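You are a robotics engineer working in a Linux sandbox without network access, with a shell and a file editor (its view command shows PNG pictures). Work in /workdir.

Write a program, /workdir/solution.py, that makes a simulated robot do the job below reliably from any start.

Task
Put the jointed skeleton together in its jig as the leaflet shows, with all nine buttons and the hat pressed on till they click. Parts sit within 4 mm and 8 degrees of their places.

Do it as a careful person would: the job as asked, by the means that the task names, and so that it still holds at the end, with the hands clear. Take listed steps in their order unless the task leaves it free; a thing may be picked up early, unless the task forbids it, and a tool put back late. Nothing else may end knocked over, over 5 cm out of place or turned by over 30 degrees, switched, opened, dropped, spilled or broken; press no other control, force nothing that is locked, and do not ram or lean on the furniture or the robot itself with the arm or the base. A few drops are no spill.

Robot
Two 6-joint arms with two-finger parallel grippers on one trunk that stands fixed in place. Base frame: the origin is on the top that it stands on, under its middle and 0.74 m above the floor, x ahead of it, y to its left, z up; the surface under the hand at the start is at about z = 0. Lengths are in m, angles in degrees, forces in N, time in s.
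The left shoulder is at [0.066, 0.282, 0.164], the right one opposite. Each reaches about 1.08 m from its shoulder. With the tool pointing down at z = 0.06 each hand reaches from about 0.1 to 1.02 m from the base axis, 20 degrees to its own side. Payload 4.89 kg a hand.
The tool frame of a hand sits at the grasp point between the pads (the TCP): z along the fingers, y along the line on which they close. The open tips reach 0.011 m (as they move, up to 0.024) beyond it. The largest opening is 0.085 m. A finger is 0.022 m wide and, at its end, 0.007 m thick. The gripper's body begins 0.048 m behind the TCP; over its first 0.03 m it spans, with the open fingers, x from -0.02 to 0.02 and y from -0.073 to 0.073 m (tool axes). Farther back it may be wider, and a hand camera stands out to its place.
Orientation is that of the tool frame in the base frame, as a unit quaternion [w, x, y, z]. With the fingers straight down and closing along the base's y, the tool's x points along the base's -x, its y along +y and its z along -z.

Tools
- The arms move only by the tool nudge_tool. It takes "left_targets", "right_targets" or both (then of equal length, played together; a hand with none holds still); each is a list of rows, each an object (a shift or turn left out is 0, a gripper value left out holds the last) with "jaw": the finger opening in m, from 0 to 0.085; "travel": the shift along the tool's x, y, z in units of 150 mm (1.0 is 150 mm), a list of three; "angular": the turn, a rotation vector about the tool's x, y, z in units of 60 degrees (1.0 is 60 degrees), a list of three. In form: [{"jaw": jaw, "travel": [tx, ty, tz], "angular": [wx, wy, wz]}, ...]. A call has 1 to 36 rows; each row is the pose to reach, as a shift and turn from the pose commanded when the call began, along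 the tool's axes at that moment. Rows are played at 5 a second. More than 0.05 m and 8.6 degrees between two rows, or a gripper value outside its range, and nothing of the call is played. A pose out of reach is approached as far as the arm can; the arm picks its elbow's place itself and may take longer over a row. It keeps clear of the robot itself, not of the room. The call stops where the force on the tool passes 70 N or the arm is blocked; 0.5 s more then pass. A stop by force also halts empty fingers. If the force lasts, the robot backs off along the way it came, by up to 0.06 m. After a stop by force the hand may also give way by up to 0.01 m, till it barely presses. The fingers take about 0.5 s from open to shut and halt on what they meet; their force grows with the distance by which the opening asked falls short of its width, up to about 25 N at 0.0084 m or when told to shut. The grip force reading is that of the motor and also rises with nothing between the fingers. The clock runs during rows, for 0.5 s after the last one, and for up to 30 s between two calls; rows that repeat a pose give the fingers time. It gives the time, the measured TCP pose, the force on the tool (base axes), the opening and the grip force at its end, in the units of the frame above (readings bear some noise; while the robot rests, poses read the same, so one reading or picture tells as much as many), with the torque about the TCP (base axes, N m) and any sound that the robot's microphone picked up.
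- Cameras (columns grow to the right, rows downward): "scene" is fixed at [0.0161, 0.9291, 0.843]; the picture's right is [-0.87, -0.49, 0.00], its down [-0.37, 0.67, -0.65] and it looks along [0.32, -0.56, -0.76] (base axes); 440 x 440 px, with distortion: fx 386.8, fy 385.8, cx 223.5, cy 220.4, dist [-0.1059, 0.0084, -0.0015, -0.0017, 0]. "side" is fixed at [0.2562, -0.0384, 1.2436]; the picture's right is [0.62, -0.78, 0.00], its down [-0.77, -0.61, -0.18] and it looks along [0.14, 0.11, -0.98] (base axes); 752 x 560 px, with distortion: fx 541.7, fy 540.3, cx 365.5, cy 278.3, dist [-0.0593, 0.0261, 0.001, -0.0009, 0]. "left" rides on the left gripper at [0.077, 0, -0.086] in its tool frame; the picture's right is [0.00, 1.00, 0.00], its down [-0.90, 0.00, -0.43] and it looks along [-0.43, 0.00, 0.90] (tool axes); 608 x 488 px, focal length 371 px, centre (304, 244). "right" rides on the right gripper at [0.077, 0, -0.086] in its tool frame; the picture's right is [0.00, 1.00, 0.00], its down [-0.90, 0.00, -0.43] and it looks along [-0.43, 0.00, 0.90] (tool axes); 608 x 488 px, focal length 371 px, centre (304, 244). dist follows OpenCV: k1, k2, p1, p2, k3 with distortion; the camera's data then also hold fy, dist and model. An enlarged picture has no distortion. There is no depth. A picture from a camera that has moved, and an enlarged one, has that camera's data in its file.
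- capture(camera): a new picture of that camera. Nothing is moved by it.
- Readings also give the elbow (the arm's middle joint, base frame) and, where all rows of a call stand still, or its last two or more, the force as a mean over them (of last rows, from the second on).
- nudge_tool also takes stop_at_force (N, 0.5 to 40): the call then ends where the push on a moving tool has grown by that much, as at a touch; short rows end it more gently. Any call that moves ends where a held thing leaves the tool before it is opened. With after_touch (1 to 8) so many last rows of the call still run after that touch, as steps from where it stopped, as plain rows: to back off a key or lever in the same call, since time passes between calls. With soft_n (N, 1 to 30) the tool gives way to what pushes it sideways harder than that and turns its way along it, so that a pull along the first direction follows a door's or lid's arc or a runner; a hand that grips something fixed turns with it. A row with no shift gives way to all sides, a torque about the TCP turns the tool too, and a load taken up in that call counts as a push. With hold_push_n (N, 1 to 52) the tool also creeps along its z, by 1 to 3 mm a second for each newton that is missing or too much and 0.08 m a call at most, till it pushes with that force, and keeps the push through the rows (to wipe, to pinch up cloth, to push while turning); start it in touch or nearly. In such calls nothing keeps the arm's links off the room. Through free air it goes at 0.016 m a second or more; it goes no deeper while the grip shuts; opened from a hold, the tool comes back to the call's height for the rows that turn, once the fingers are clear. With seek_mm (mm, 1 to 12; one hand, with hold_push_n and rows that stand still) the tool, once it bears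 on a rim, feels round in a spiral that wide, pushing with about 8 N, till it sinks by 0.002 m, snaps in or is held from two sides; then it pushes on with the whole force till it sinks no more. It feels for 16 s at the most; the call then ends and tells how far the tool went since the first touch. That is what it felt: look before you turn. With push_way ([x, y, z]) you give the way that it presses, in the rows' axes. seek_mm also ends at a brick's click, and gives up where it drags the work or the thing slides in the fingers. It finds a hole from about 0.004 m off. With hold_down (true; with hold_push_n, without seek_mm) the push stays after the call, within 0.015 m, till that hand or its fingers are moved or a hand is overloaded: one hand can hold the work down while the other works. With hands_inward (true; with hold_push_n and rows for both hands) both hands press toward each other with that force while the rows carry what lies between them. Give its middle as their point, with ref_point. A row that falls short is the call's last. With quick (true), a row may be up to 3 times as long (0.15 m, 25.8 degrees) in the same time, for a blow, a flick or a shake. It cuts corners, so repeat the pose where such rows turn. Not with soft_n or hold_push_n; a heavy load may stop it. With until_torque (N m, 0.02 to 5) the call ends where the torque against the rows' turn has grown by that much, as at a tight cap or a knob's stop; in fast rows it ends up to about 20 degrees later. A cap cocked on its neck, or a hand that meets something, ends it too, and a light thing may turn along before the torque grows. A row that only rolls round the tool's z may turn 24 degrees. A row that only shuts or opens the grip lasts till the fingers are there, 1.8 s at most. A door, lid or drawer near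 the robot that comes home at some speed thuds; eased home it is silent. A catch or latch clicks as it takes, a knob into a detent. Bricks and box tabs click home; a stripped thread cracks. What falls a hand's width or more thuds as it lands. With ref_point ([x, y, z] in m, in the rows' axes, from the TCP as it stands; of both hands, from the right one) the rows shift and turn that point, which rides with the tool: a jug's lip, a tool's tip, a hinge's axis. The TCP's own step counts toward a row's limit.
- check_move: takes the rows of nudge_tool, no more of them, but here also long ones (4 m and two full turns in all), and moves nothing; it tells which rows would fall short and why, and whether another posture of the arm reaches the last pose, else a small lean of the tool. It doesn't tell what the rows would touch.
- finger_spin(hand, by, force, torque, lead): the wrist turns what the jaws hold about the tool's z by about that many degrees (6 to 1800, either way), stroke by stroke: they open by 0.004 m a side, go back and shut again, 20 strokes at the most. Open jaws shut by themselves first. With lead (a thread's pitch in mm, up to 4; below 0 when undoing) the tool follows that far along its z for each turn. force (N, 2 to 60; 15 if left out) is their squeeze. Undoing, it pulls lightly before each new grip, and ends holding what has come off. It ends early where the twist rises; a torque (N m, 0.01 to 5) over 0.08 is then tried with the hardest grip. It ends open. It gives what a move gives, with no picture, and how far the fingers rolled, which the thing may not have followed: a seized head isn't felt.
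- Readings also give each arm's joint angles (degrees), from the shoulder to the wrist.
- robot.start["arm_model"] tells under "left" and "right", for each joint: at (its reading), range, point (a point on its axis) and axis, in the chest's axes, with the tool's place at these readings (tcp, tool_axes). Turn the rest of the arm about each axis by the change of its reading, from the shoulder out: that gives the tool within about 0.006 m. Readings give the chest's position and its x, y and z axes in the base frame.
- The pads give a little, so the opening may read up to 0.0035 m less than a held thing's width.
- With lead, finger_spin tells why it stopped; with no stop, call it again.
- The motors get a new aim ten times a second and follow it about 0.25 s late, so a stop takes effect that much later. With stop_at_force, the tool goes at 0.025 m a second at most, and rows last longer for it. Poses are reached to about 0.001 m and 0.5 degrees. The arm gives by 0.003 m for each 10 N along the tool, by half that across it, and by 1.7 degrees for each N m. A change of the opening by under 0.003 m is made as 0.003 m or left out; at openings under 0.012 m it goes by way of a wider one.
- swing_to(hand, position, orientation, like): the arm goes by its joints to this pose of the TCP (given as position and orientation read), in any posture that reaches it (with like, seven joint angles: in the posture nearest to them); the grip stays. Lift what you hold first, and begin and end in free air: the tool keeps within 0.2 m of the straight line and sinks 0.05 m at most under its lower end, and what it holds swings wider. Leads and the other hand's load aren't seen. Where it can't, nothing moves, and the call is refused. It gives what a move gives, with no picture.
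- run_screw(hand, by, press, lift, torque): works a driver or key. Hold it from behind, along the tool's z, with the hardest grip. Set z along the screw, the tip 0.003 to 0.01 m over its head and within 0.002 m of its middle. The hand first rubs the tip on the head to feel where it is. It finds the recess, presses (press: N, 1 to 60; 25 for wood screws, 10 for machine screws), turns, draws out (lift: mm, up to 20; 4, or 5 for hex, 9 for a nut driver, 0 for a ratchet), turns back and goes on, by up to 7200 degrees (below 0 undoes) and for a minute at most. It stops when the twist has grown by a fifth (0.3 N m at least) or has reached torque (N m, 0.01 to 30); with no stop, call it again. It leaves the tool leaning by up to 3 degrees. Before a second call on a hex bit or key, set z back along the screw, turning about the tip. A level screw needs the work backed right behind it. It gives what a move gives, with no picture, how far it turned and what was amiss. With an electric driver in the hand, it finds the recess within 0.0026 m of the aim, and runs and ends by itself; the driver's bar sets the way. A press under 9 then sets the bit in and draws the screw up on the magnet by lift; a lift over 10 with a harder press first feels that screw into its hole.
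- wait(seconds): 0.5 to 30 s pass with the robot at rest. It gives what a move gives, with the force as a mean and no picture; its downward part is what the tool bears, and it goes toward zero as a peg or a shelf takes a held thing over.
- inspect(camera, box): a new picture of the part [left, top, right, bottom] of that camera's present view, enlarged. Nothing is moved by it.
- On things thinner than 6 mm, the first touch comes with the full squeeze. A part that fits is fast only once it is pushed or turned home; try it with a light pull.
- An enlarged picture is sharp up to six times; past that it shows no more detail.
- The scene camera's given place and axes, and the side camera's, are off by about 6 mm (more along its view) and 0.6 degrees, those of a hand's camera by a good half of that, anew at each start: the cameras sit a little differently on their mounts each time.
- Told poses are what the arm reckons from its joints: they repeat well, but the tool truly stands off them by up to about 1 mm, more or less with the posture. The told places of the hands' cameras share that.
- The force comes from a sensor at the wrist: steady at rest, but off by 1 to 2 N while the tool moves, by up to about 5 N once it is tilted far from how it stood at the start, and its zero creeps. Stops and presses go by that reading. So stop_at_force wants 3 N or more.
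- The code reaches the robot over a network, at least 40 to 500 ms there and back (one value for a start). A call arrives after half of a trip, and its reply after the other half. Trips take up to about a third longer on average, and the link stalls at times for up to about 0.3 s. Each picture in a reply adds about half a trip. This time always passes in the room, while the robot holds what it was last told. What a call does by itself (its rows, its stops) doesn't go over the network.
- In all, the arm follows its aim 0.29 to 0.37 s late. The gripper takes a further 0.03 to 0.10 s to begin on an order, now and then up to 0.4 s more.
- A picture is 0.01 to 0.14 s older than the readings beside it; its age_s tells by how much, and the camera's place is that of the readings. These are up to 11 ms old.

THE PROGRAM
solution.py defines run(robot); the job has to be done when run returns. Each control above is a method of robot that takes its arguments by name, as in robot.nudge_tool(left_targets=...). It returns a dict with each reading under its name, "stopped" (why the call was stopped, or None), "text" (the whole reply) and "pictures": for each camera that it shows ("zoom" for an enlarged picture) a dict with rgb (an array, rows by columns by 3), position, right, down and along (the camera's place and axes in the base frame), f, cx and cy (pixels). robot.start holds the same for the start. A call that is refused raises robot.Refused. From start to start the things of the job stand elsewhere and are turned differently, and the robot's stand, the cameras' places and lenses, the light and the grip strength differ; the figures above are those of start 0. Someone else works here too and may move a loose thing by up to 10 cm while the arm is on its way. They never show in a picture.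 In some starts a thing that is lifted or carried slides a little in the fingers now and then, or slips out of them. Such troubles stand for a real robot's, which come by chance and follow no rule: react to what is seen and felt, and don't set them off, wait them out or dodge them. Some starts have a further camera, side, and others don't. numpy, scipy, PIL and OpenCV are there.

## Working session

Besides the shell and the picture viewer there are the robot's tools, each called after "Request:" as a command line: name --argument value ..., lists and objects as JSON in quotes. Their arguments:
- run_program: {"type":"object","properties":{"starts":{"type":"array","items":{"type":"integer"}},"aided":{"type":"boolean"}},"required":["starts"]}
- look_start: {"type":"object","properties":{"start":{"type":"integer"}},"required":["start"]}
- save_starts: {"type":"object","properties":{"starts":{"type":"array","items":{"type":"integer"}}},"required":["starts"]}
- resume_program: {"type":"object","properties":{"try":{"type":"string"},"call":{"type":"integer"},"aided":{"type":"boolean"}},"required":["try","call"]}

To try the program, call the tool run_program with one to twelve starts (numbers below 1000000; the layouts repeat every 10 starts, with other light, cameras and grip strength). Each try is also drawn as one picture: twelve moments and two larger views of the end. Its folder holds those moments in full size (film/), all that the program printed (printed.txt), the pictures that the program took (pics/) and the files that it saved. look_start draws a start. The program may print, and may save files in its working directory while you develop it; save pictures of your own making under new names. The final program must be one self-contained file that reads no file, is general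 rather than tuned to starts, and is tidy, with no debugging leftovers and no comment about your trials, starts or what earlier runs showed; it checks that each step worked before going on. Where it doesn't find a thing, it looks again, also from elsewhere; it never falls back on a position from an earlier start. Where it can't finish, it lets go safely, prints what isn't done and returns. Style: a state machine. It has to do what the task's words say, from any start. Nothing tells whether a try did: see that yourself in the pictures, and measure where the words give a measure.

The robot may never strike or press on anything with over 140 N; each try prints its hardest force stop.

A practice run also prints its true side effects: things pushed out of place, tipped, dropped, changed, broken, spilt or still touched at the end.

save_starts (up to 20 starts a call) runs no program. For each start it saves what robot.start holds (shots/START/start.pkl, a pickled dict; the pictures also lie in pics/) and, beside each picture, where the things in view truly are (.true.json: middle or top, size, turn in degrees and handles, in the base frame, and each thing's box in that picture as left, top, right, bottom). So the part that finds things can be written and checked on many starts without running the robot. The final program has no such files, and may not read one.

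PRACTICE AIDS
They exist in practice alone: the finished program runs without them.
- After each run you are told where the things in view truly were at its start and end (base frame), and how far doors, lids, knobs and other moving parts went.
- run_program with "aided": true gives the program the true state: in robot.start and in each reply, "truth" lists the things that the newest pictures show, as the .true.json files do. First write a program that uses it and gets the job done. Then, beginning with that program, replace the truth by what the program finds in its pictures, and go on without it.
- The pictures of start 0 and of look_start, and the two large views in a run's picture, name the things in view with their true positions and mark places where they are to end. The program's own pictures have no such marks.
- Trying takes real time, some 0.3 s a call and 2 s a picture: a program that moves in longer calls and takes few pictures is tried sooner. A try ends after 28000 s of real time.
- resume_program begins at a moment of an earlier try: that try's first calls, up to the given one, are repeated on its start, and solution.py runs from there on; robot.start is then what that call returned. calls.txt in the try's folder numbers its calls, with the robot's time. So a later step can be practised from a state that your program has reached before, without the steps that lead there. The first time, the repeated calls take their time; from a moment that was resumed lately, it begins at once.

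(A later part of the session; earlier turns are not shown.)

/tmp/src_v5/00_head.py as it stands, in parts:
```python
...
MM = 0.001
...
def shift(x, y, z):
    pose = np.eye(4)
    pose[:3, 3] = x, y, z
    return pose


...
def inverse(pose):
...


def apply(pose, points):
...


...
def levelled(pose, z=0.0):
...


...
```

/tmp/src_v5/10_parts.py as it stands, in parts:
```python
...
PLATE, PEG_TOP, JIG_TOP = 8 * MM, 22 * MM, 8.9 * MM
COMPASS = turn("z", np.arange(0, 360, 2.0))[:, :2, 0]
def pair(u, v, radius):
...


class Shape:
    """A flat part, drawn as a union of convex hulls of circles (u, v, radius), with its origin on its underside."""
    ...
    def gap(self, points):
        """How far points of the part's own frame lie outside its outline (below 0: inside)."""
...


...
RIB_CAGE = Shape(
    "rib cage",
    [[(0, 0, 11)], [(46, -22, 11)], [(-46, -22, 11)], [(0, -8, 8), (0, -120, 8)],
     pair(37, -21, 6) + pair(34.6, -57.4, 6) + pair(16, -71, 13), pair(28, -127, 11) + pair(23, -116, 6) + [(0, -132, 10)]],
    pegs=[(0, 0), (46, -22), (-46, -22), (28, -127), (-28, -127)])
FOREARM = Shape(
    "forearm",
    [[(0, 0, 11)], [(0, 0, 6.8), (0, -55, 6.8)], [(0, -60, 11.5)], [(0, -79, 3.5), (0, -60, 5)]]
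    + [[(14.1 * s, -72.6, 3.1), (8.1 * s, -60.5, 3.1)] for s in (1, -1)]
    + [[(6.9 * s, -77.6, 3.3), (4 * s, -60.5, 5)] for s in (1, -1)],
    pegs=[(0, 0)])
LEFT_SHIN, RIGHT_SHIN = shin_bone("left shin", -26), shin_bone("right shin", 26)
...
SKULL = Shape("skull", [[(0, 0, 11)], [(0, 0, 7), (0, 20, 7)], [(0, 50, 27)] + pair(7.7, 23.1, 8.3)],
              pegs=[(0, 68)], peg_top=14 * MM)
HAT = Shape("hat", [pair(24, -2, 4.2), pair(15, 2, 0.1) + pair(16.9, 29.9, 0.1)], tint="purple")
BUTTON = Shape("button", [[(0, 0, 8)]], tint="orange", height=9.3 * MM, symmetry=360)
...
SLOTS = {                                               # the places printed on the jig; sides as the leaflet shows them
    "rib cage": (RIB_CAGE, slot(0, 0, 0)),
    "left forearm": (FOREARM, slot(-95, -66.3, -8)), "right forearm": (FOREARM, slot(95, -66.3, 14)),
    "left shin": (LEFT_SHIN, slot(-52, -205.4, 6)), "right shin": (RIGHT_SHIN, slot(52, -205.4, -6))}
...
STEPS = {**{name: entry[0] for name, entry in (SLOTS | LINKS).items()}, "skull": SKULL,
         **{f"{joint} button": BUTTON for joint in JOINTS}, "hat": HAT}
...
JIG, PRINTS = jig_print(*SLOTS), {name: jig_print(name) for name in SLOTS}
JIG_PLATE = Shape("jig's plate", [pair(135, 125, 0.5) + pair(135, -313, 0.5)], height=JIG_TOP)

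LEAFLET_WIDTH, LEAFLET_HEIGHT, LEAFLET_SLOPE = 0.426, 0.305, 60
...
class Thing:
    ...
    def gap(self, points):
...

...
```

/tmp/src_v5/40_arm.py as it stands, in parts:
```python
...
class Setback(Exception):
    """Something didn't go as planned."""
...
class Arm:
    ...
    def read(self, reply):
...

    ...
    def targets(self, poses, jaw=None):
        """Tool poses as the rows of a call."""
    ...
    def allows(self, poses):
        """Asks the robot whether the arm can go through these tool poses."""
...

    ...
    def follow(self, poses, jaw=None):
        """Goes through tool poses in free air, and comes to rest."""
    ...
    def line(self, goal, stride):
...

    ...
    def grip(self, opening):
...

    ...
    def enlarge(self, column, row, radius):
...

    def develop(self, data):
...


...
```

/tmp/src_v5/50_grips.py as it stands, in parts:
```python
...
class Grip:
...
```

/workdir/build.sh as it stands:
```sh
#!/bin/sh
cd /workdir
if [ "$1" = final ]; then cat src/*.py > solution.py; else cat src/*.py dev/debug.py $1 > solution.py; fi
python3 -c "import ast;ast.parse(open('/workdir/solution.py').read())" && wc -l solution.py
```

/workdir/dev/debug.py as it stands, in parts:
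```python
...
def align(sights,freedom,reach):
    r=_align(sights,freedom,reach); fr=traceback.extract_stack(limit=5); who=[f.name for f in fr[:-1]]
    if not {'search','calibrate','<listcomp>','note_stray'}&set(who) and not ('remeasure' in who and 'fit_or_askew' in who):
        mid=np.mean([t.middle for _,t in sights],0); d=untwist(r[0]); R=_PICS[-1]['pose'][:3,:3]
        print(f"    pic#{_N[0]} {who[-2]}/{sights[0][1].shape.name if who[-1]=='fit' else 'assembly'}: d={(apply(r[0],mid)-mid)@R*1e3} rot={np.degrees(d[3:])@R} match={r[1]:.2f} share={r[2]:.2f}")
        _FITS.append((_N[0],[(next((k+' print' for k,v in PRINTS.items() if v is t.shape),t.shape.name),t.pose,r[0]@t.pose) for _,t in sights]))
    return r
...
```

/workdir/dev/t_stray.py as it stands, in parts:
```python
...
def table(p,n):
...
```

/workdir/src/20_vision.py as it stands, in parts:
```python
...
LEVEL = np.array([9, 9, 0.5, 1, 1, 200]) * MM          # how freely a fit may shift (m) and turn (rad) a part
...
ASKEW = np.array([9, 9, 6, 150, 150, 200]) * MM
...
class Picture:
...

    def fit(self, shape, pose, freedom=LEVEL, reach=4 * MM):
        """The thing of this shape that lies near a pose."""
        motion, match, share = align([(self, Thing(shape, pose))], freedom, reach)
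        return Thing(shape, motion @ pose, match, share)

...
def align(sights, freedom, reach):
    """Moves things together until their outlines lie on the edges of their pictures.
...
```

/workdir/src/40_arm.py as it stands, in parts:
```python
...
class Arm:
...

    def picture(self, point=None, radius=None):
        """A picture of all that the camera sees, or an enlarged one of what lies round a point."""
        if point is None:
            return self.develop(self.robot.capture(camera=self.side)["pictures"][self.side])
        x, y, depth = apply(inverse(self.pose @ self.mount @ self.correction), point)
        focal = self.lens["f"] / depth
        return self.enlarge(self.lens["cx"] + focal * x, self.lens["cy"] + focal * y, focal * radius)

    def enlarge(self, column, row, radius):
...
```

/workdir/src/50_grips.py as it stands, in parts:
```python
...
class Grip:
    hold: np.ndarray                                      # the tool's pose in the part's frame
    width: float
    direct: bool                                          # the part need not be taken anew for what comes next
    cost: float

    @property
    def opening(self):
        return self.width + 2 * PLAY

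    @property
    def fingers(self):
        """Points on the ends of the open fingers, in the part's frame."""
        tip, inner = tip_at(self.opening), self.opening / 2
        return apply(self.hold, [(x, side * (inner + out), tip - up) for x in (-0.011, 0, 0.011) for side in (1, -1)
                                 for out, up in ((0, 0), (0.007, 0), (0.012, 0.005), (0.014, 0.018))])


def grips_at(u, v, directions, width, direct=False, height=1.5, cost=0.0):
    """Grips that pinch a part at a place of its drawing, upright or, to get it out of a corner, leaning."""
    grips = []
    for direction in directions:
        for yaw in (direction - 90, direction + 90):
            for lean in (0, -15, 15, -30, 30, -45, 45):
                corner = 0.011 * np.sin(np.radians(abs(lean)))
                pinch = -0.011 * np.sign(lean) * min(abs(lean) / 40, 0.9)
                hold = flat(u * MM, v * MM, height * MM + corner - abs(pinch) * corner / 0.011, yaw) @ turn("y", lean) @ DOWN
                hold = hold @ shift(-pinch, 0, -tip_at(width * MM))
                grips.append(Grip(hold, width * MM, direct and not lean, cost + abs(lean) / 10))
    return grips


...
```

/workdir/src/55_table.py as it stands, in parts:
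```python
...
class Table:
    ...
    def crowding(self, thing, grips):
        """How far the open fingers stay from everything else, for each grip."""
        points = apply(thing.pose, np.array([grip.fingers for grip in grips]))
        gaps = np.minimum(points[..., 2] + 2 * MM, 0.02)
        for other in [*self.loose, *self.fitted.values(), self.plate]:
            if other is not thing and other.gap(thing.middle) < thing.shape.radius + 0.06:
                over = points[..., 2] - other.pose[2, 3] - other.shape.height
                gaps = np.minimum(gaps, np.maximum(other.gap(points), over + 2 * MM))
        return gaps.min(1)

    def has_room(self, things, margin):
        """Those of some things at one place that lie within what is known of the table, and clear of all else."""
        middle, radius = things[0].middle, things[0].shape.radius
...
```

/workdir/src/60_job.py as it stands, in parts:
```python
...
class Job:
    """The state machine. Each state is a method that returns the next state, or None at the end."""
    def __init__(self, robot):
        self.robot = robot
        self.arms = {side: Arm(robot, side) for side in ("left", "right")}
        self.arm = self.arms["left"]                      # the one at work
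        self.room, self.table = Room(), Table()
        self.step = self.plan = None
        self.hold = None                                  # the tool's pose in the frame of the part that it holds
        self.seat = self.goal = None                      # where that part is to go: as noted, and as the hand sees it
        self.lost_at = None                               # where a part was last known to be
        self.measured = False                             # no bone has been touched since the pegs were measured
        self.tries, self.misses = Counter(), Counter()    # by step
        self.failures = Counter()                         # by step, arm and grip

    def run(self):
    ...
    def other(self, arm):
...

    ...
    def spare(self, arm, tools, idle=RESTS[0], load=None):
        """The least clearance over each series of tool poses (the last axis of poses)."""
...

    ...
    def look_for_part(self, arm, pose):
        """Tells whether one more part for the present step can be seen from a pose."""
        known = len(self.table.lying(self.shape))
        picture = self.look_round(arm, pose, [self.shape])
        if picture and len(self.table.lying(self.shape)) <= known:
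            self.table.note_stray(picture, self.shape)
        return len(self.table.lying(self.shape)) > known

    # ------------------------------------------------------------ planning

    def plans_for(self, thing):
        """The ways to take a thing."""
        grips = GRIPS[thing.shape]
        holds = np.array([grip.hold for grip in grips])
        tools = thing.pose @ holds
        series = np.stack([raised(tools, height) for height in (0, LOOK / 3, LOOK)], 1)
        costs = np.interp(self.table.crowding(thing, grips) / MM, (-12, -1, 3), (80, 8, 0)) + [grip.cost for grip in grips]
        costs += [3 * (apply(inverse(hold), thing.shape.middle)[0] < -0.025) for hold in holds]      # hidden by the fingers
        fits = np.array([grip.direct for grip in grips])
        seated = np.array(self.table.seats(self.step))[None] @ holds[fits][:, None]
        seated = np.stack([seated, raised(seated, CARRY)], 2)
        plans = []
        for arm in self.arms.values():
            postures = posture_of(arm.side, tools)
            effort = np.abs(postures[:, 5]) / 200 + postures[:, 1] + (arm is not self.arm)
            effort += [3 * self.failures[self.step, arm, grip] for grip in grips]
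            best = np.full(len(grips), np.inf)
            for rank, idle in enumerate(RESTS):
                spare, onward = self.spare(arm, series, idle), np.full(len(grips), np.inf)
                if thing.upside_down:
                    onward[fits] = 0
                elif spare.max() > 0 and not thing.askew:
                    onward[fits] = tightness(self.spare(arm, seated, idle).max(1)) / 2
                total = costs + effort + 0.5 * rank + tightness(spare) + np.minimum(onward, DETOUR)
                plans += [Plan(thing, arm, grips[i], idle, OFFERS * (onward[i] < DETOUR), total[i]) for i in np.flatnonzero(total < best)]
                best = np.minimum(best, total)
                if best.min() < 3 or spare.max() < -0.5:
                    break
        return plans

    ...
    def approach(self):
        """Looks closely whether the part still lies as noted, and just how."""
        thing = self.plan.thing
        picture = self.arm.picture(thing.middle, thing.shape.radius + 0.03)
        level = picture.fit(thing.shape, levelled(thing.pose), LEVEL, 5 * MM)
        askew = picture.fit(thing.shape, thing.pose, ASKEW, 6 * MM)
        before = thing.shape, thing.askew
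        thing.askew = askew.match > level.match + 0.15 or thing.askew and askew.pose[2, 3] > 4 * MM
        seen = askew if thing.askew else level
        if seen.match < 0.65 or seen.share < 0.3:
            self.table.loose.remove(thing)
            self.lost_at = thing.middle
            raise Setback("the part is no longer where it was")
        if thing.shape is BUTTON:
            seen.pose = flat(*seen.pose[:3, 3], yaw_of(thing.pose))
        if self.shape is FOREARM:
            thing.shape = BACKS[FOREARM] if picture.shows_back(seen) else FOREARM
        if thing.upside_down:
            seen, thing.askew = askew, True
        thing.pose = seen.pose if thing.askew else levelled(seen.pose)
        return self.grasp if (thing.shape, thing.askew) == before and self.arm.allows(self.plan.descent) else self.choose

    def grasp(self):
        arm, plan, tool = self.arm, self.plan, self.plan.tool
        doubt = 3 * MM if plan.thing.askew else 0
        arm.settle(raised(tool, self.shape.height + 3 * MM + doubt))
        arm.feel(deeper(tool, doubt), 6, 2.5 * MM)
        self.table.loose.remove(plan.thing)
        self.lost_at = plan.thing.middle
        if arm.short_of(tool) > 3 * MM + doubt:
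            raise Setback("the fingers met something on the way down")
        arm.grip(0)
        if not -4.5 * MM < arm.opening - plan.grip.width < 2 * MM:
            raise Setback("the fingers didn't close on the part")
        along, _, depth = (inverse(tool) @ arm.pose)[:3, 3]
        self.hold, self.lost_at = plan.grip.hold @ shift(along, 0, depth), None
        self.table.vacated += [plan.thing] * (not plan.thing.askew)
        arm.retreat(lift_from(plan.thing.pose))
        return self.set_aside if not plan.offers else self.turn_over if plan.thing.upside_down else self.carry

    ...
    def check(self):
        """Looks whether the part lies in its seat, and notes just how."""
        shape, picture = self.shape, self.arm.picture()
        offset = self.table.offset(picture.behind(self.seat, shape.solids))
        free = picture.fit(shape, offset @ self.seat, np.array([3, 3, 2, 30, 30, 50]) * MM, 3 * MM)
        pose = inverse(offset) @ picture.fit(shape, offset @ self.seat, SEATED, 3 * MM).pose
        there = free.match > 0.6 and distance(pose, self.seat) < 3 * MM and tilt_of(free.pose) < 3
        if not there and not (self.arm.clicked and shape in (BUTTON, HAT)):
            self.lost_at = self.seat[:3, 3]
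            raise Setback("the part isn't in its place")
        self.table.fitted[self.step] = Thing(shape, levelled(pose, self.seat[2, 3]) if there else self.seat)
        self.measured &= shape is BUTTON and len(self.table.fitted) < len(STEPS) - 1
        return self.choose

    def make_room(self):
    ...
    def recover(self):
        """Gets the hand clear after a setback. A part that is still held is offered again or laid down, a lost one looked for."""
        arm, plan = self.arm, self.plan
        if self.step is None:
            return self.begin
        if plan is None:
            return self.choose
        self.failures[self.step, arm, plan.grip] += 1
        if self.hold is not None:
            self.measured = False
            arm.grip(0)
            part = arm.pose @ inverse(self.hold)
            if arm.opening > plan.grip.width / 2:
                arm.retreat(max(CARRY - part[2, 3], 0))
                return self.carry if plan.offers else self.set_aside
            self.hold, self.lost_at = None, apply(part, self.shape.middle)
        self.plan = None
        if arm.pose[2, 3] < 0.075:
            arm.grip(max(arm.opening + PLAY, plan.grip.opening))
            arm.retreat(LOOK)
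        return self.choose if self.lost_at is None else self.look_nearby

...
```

View /tmp/g.png

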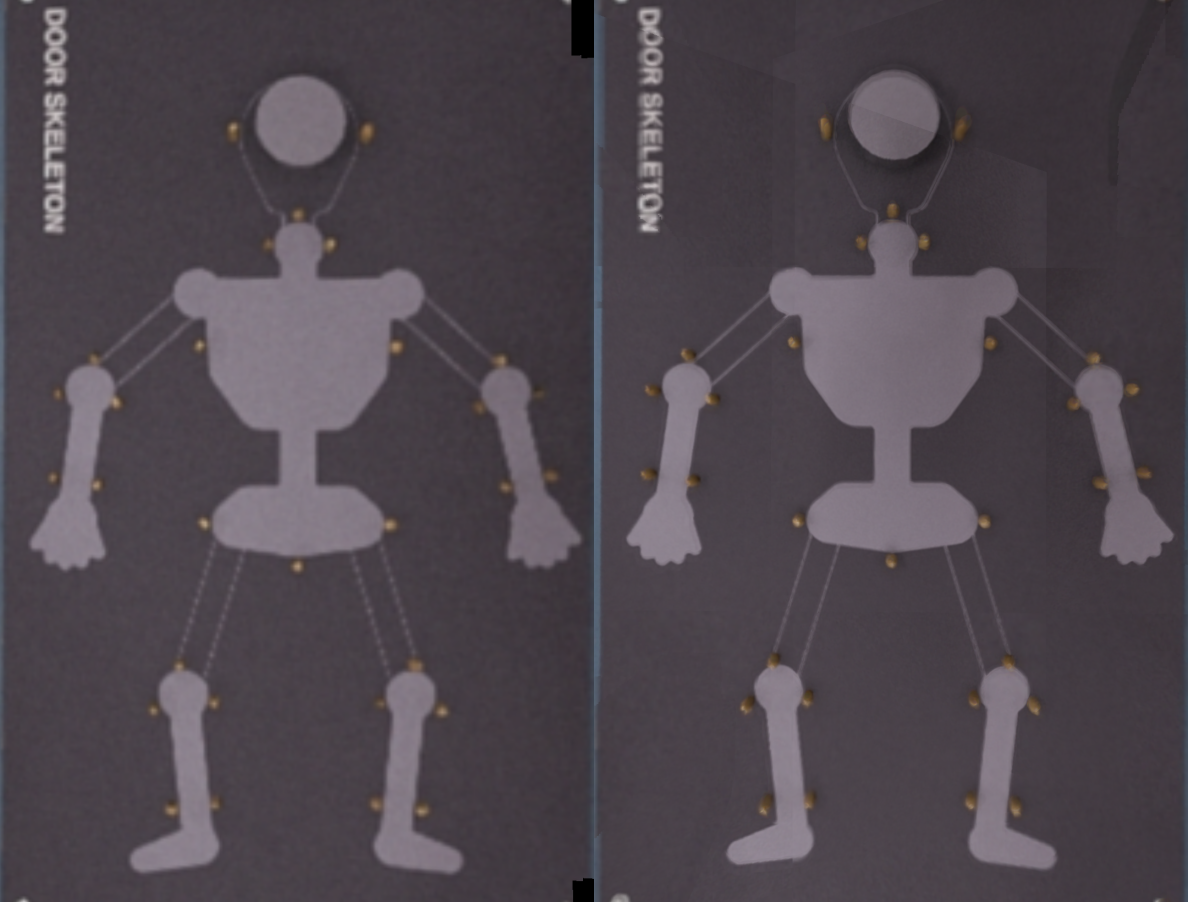

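```bash
cd /workdir; python3 - <<'E'
def sub(f,a,b):
    s=open(f).read(); assert s.count(a)==1,(f,a,s.count(a)); open(f,'w').write(s.replace(a,b))
sub('src/10_parts.py','''JIG_PLATE = Shape("jig's plate", [pair(135, 125, 0.5) + pair(135, -313, 0.5)], height=JIG_TOP)
''','''PINS = {RIB_CAGE: [(0, 14), (14, 0), (45, -46), (42, -127), (0, -145), (31, 50)],      # in pairs about each slot
        FOREARM: [(0, 14), (14, -3), (10, -42)],
        **dict.fromkeys((LEFT_SHIN, RIGHT_SHIN), [(0, 14), (14, -4), (10, -50)])}
JIG_PLATE = Shape("jig's plate", [pair(135, 125, 0.5) + pair(135, -313, 0.5)], height=JIG_TOP, peg_top=JIG_TOP + PLATE,
                  pegs=[apply(pose, (side * u * MM, v * MM, 0))[:2] / MM
                        for shape, pose in SLOTS.values() for u, v in PINS[shape] for side in (1, -1)])
''')
sub('src/55_table.py','''                gaps = np.minimum(gaps, np.maximum(other.gap(points), over + 2 * MM))
''','''                gaps = np.minimum(gaps, np.maximum(other.gap(points), over + 2 * MM))
                for peg in apply(other.pose, other.shape.pegs):
                    beside = np.linalg.norm((points - peg)[..., :2], axis=-1) - 6 * MM
                    gaps = np.minimum(gaps, np.maximum(beside, points[..., 2] - peg[2] + 2 * MM))
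''')
sub('src/20_vision.py','''    def fit(self, shape, pose, freedom=LEVEL, reach=4 * MM):
        """The thing of this shape that lies near a pose."""
        motion, match, share = align([(self, Thing(shape, pose))], freedom, reach)
''','''    def fit(self, shape, pose, freedom=LEVEL, reach=4 * MM, others=()):
        """The thing of this shape that lies near a pose, as this and perhaps other pictures show it."""
        motion, match, share = align([(picture, Thing(shape, pose)) for picture in (self, *others)], freedom, reach)
''')
sub('src/60_job.py','''        self.failures = Counter()                         # by step, arm and grip
''','''        self.failed = []                                  # the plans that have failed with the part at hand
''')
sub('src/60_job.py','''            effort += [3 * self.failures[self.step, arm, grip] for grip in grips]
''','''            for plan in self.failed:
                effort += [2 * (plan.arm is arm and plan.grip is grip) + (plan.grip.place == grip.place) for grip in grips]
''')
sub('src/60_job.py','''        arm = self.arm
        self.plan.offers = 0
        for roomy in (True, False):
''','''        arm = self.arm
        self.plan.offers, self.failed = 0, [self.plan]
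        for roomy in (True, False):
''')
sub('src/60_job.py','''        self.failures[self.step, arm, plan.grip] += 1
''','')
sub('src/60_job.py','''        self.plan = None
        if arm.pose[2, 3] < 0.075:
''','''        self.failed.append(plan)
        self.plan = None
        if arm.pose[2, 3] < 0.075:
''')
sub('src/60_job.py','''        self.measured &= shape is BUTTON and len(self.table.fitted) < len(STEPS) - 1
''','''        self.measured &= shape is BUTTON and len(self.table.fitted) < len(STEPS) - 1
        self.failed = []
''')
sub('src/50_grips.py','''    width: float
''','''    place: tuple                                          # where in the part's drawing it pinches
    width: float
''')
sub('src/50_grips.py','Grip(hold, width * MM,','Grip(hold, (u, v), width * MM,')
sub('src/60_job.py','''        thing = self.plan.thing
        picture = self.arm.picture(thing.middle, thing.shape.radius + 0.03)
        level = picture.fit(thing.shape, levelled(thing.pose), LEVEL, 5 * MM)
        askew = picture.fit(thing.shape, thing.pose, ASKEW, 6 * MM)
        before = thing.shape, thing.askew
        thing.askew = askew.match > level.match + 0.15 or thing.askew and askew.pose[2, 3] > 4 * MM
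        seen = askew if thing.askew else level
''','''        thing = self.plan.thing
        before = replace(thing)
        picture = self.arm.picture(thing)
        level = picture.fit(thing.shape, levelled(thing.pose), LEVEL, 5 * MM)
        askew = picture.fit(thing.shape, thing.pose, ASKEW, 6 * MM)
        thing.askew = askew.match > level.match + 0.15 or thing.askew and askew.pose[2, 3] > 4 * MM
        if thing.askew and not thing.upside_down:
            askew = self.from_two_sides(picture, thing)
        seen = askew if thing.askew else level
''')
sub('src/60_job.py','''        return self.grasp if (thing.shape, thing.askew) == before and self.arm.allows(self.plan.descent) else self.choose
''','''        as_planned = (thing.shape, thing.askew) == (before.shape, before.askew)
        as_planned &= thing.upside_down or abs(thing.middle - before.middle)[2] < 3 * MM
        return self.grasp if as_planned and self.arm.allows(self.plan.descent) else self.choose
''')
sub('src/60_job.py','''    # ------------------------------------------------------------ planning
''','''    def from_two_sides(self, picture, thing):
        """How a part lies that is askew. One picture leaves its height and tilt in doubt, so a second is taken."""
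        arm, here, others = self.arm, self.arm.aim, []
        aside = max((here @ shift(0, way, 0) for way in (0.05, -0.05)), key=lambda pose: self.spare(arm, pose[None], self.plan.idle))
        if self.spare(arm, aside[None], self.plan.idle) > 0 and arm.allows([aside]):
            arm.follow(arm.line(aside, 0.02))
            others = [arm.picture(thing)]
            arm.follow(arm.line(here, 0.02))
        starts = [shift(0, 0, rise) @ thing.pose for rise in (0, -0.01, 0.01)]
        best = max((picture.fit(thing.shape, pose, ASKEW, 6 * MM, others) for pose in starts), key=lambda seen: seen.match)
        return picture.fit(thing.shape, best.pose, ASKEW, 2 * MM, others)

    # ------------------------------------------------------------ planning
''')
sub('src/60_job.py','doubt = 3 * MM if plan.thing.askew else 0','doubt = 2 * MM if plan.thing.askew else 0')
sub('src/40_arm.py','''    def picture(self, point=None, radius=None):
        """A picture of all that the camera sees, or an enlarged one of what lies round a point."""
        if point is None:
            return self.develop(self.robot.capture(camera=self.side)["pictures"][self.side])
        x, y, depth = apply(inverse(self.pose @ self.mount @ self.correction), point)
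        focal = self.lens["f"] / depth
        return self.enlarge(self.lens["cx"] + focal * x, self.lens["cy"] + focal * y, focal * radius)
''','''    def picture(self, thing=None):
        """A picture of all that the camera sees, or an enlarged one of a thing."""
        if thing is None:
            return self.develop(self.robot.capture(camera=self.side)["pictures"][self.side])
        x, y, depth = apply(inverse(self.pose @ self.mount @ self.correction), thing.middle)
        focal = self.lens["f"] / depth
        return self.enlarge(self.lens["cx"] + focal * x, self.lens["cy"] + focal * y, focal * (thing.shape.radius + 0.03))
''')
E
./build.sh /tmp/resume.py
```

```text
1615 solution.py
```

Request:
resume_program --try "032_start79" --call 109

```text
start 79: the program ran to its end; ended at 340 s after 72 calls; force stops 0; side effects: none; picture: runs/035_start79/film.png
truly, at the start (base frame, m): rib cage middle [0.272, 0.412, 0.011], turned -13.0 degrees; forearm bone middle [0.513, 0.17, 0.011], turned 17.0 degrees; shin bone middle [0.67, 0.352, 0.011], turned -157.0 degrees; forearm bone middle [0.599, -0.349, 0.011], turned -35.0 degrees; shin bone middle [0.654, -0.463, 0.011], turned -72.0 degrees; skull middle [0.392, -0.211, 0.007], turned -89.0 degrees; upper arm bone middle [0.581, 0.41, 0.004], turned 35.0 degrees; thigh bone middle [0.561, 0.327, 0.004], turned 87.0 degrees; upper arm bone middle [0.291, -0.284, 0.004], turned 162.0 degrees; thigh bone middle [0.39, -0.367, 0.004], turned 97.0 degrees; orange button middle [0.49, 0.423, 0.006], turned -22.0 degrees; orange button middle [0.427, 0.34, 0.006], turned -67.0 degrees; orange button middle [0.612, 0.487, 0.006], turned 78.0 degrees; orange button middle [0.467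, 0.481, 0.006], turned -135.0 degrees; orange button middle [0.174, -0.242, 0.006], turned 5.0 degrees; orange button middle [0.454, -0.297, 0.006], turned 4.0 degrees
truly, at the end (base frame, m): rib cage middle [0.345, 0.079, 0.02], turned 0.0 degrees; forearm bone middle [0.449, 0.042, 0.02], turned 14.0 degrees; shin bone middle [0.67, 0.352, 0.011], turned -157.0 degrees; forearm bone middle [0.245, 0.041, 0.02], turned -8.0 degrees; shin bone middle [0.654, -0.463, 0.011], turned -72.0 degrees; skull middle [0.392, -0.211, 0.007], turned -89.0 degrees; upper arm bone middle [0.581, 0.41, 0.004], turned 35.0 degrees; thigh bone middle [0.561, 0.327, 0.004], turned 87.0 degrees; thigh bone middle [0.39, -0.367, 0.004], turned 97.0 degrees; orange button middle [0.49, 0.423, 0.006], turned -22.0 degrees; orange button middle [0.427, 0.34, 0.006], turned -67.0 degrees; orange button middle [0.612, 0.487, 0.006], turned 78.0 degrees; orange button middle [0.467, 0.481, 0.006], turned -135.0 degrees; orange button middle [0.174, -0.242, 0.006], turned 5.0 degrees; orange button middle [0.454, -0.297, 0.006], turned 4.0 degrees; orange button middle [0.496, -0.345, 0.006], turned 98.0 degrees
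The skeleton is put together.
```

```bash
cd /workdir; cut -c1-180 runs/035_start79/log.txt | head -32
```

```text
  #114 look_nearby -> choose
[244.1s @114 13s] left forearm: right at (340.0,41.1,25.0 y-14.0 t8.8) offers=0 lean=0 w=6 idle=60.0 cost=12.5 ASKEW
    pic#117 approach/forearm: d=[-4.7  -3.86  0.17] rot=[ 0.24 -0.1   1.65] match=0.51 share=1.00
    pic#117 approach/forearm: d=[-0.23 -0.08  1.07] rot=[-0.71 -0.76 -0.33] match=0.90 share=1.00
    pic#120 <genexpr>/forearm: d=[-0.28 -0.33  2.48] rot=[-1.08 -1.44 -0.56] match=0.91 share=1.00
    pic#120 <genexpr>/forearm: d=[-1.69  0.27 -7.36] rot=[-1.03 -1.47 -0.56] match=0.90 share=1.00
    pic#120 <genexpr>/forearm: d=[ 1.13 -0.95 12.34] rot=[-1.12 -1.4  -0.55] match=0.90 share=1.00
    pic#120 from_two_sides/forearm: d=[-0.08 -0.05  0.18] rot=[-0.47  0.51  0.04] match=0.91 share=1.00
    #127 r n=7 [6] -> p=[339.6  36.   54.5] F=[0.5, 0.3, 0.4] w=0.0133  
       short 0.3 side [0.41 0.58]
    #134 r n=12 [3] -> p=[521.6  -5.5  33.2] F=[-0.1, 0.3, 0.6] w=0.0059  STOP
       short 9.5 side [ 0.12 -0.62]
  #136 set_aside -> choose
[280.2s @136 40s] left forearm: right at (521.6,-4.7,0.0 y166.3 t0.0) offers=3 lean=0 w=14 idle=60.0 cost=0.9
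    pic#140 approach/forearm: d=[ 0.4  -1.43 -0.19] rot=[0.   0.   1.17] match=0.95 share=0.85
    pic#140 approach/forearm: d=[ 0.99 -1.4  -1.53] rot=[0.2  0.73 1.18] match=0.94 share=0.84
    #145 r n=5 [6] -> p=[528.5  18.4  24.7] F=[0.0, -0.2, 0.4] w=0.0207  
       short -0.6 side [0.01 0.09]
    pic#151 fit_or_askew/forearm: d=[ 0.23  0.35 -0.22] rot=[0.09 0.02 0.21] match=1.00 share=0.30
    pic#151 fit_or_askew/forearm: d=[ 0.54  0.36 -0.65] rot=[0.4  0.26 0.23] match=1.00 share=0.29
    pic#151 sight/assembly: d=[-0.31 -0.16  0.09] rot=[0.02 0.03 0.01] match=0.96 share=0.38
    #156 r n=7 [7] -> p=[246.3  52.9  33.8] F=[-0.8, -0.7, 6.7] w=0.0137  
       short 2.5 side [ 0.53 -0.5 ]
    pic#160 check/assembly: d=[-0.23 -0.26  0.  ] rot=[ 0.02  0.04 -0.01] match=0.98 share=0.42
    pic#160 check/forearm: d=[ 0.21  0.08 -1.88] rot=[0.02 0.56 0.14] match=0.94 share=0.83
    pic#160 check/forearm: d=[-0.72  0.07 -0.07] rot=[-0.   -0.01  0.11] match=0.94 share=0.83
[315.6s @160 68s] right forearm: right at (503.7,203.8,0.1 y16.6 t0.0) offers=3 lean=0 w=14 idle=60.0 cost=1.1
    pic#164 approach/forearm: d=[-1.16  0.76 -0.15] rot=[-0.    0.01 -0.18] match=0.94 share=0.96
    pic#164 approach/forearm: d=[-0.78  0.75 -1.21] rot=[-0.46  0.77 -0.19] match=0.94 share=0.96
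    #167 r n=5 [6] -> p=[509.8 181.1  25.3] F=[0.2, 0.3, 0.1] w=0.0203  
       short 0.0 side [-0.19  0.2 ]
    pic#172 fit_or_askew/forearm: d=[ 0.12 -0.32 -0.35] rot=[-0.    0.02  0.46] match=0.86 share=0.55
```

```bash
cd /workdir; cat > dev/stress.py <<'E'

# ================================================================ practice drops
_carry=Job.carry; _DROPPED=set(); _RNG=[]
def carry(self):
    r=_carry(self)
    if not _RNG: _RNG.append(np.random.default_rng(int(abs(self.table.jig[0,3])*1e7)%100000))
    rng=_RNG[0]
    if self.step in _DROPPED: return r
    _DROPPED.add(self.step)
    if rng.random()>(0.25 if self.shape is BUTTON else 0.7 if self.shape in (HAT,SKULL) else 0.35): return r
    arm=self.arm; here=arm.aim
    for _ in range(10):
        way=np.r_[COMPASS[rng.integers(180)],0]; at=rng.uniform(0.0,0.09)
        poses=[shift(*way*(at+0.03*(2-i)))@here for i in range(5)]
        if self.spare(arm,np.array(poses),self.plan.idle,self.load)>0.004: break
    else: return r
    arm.follow(arm.line(poses[0],0.02))
    t=arm.targets(poses[1:]); t[f'{arm.side}_targets'][1]['jaw']=min(arm.opening+0.012,0.085)
    arm.read(self.robot.nudge_tool(**t)); arm.aim=arm.pose
    raise Setback('PRACTICE DROP')
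Job.carry=carry
E
sed -i "s/'calibrate','<listcomp>','note_stray'/'calibrate','<listcomp>','<genexpr>','note_stray'/" dev/debug.py; ./build.sh dev/stress.py
```

```text
1619 solution.py
```

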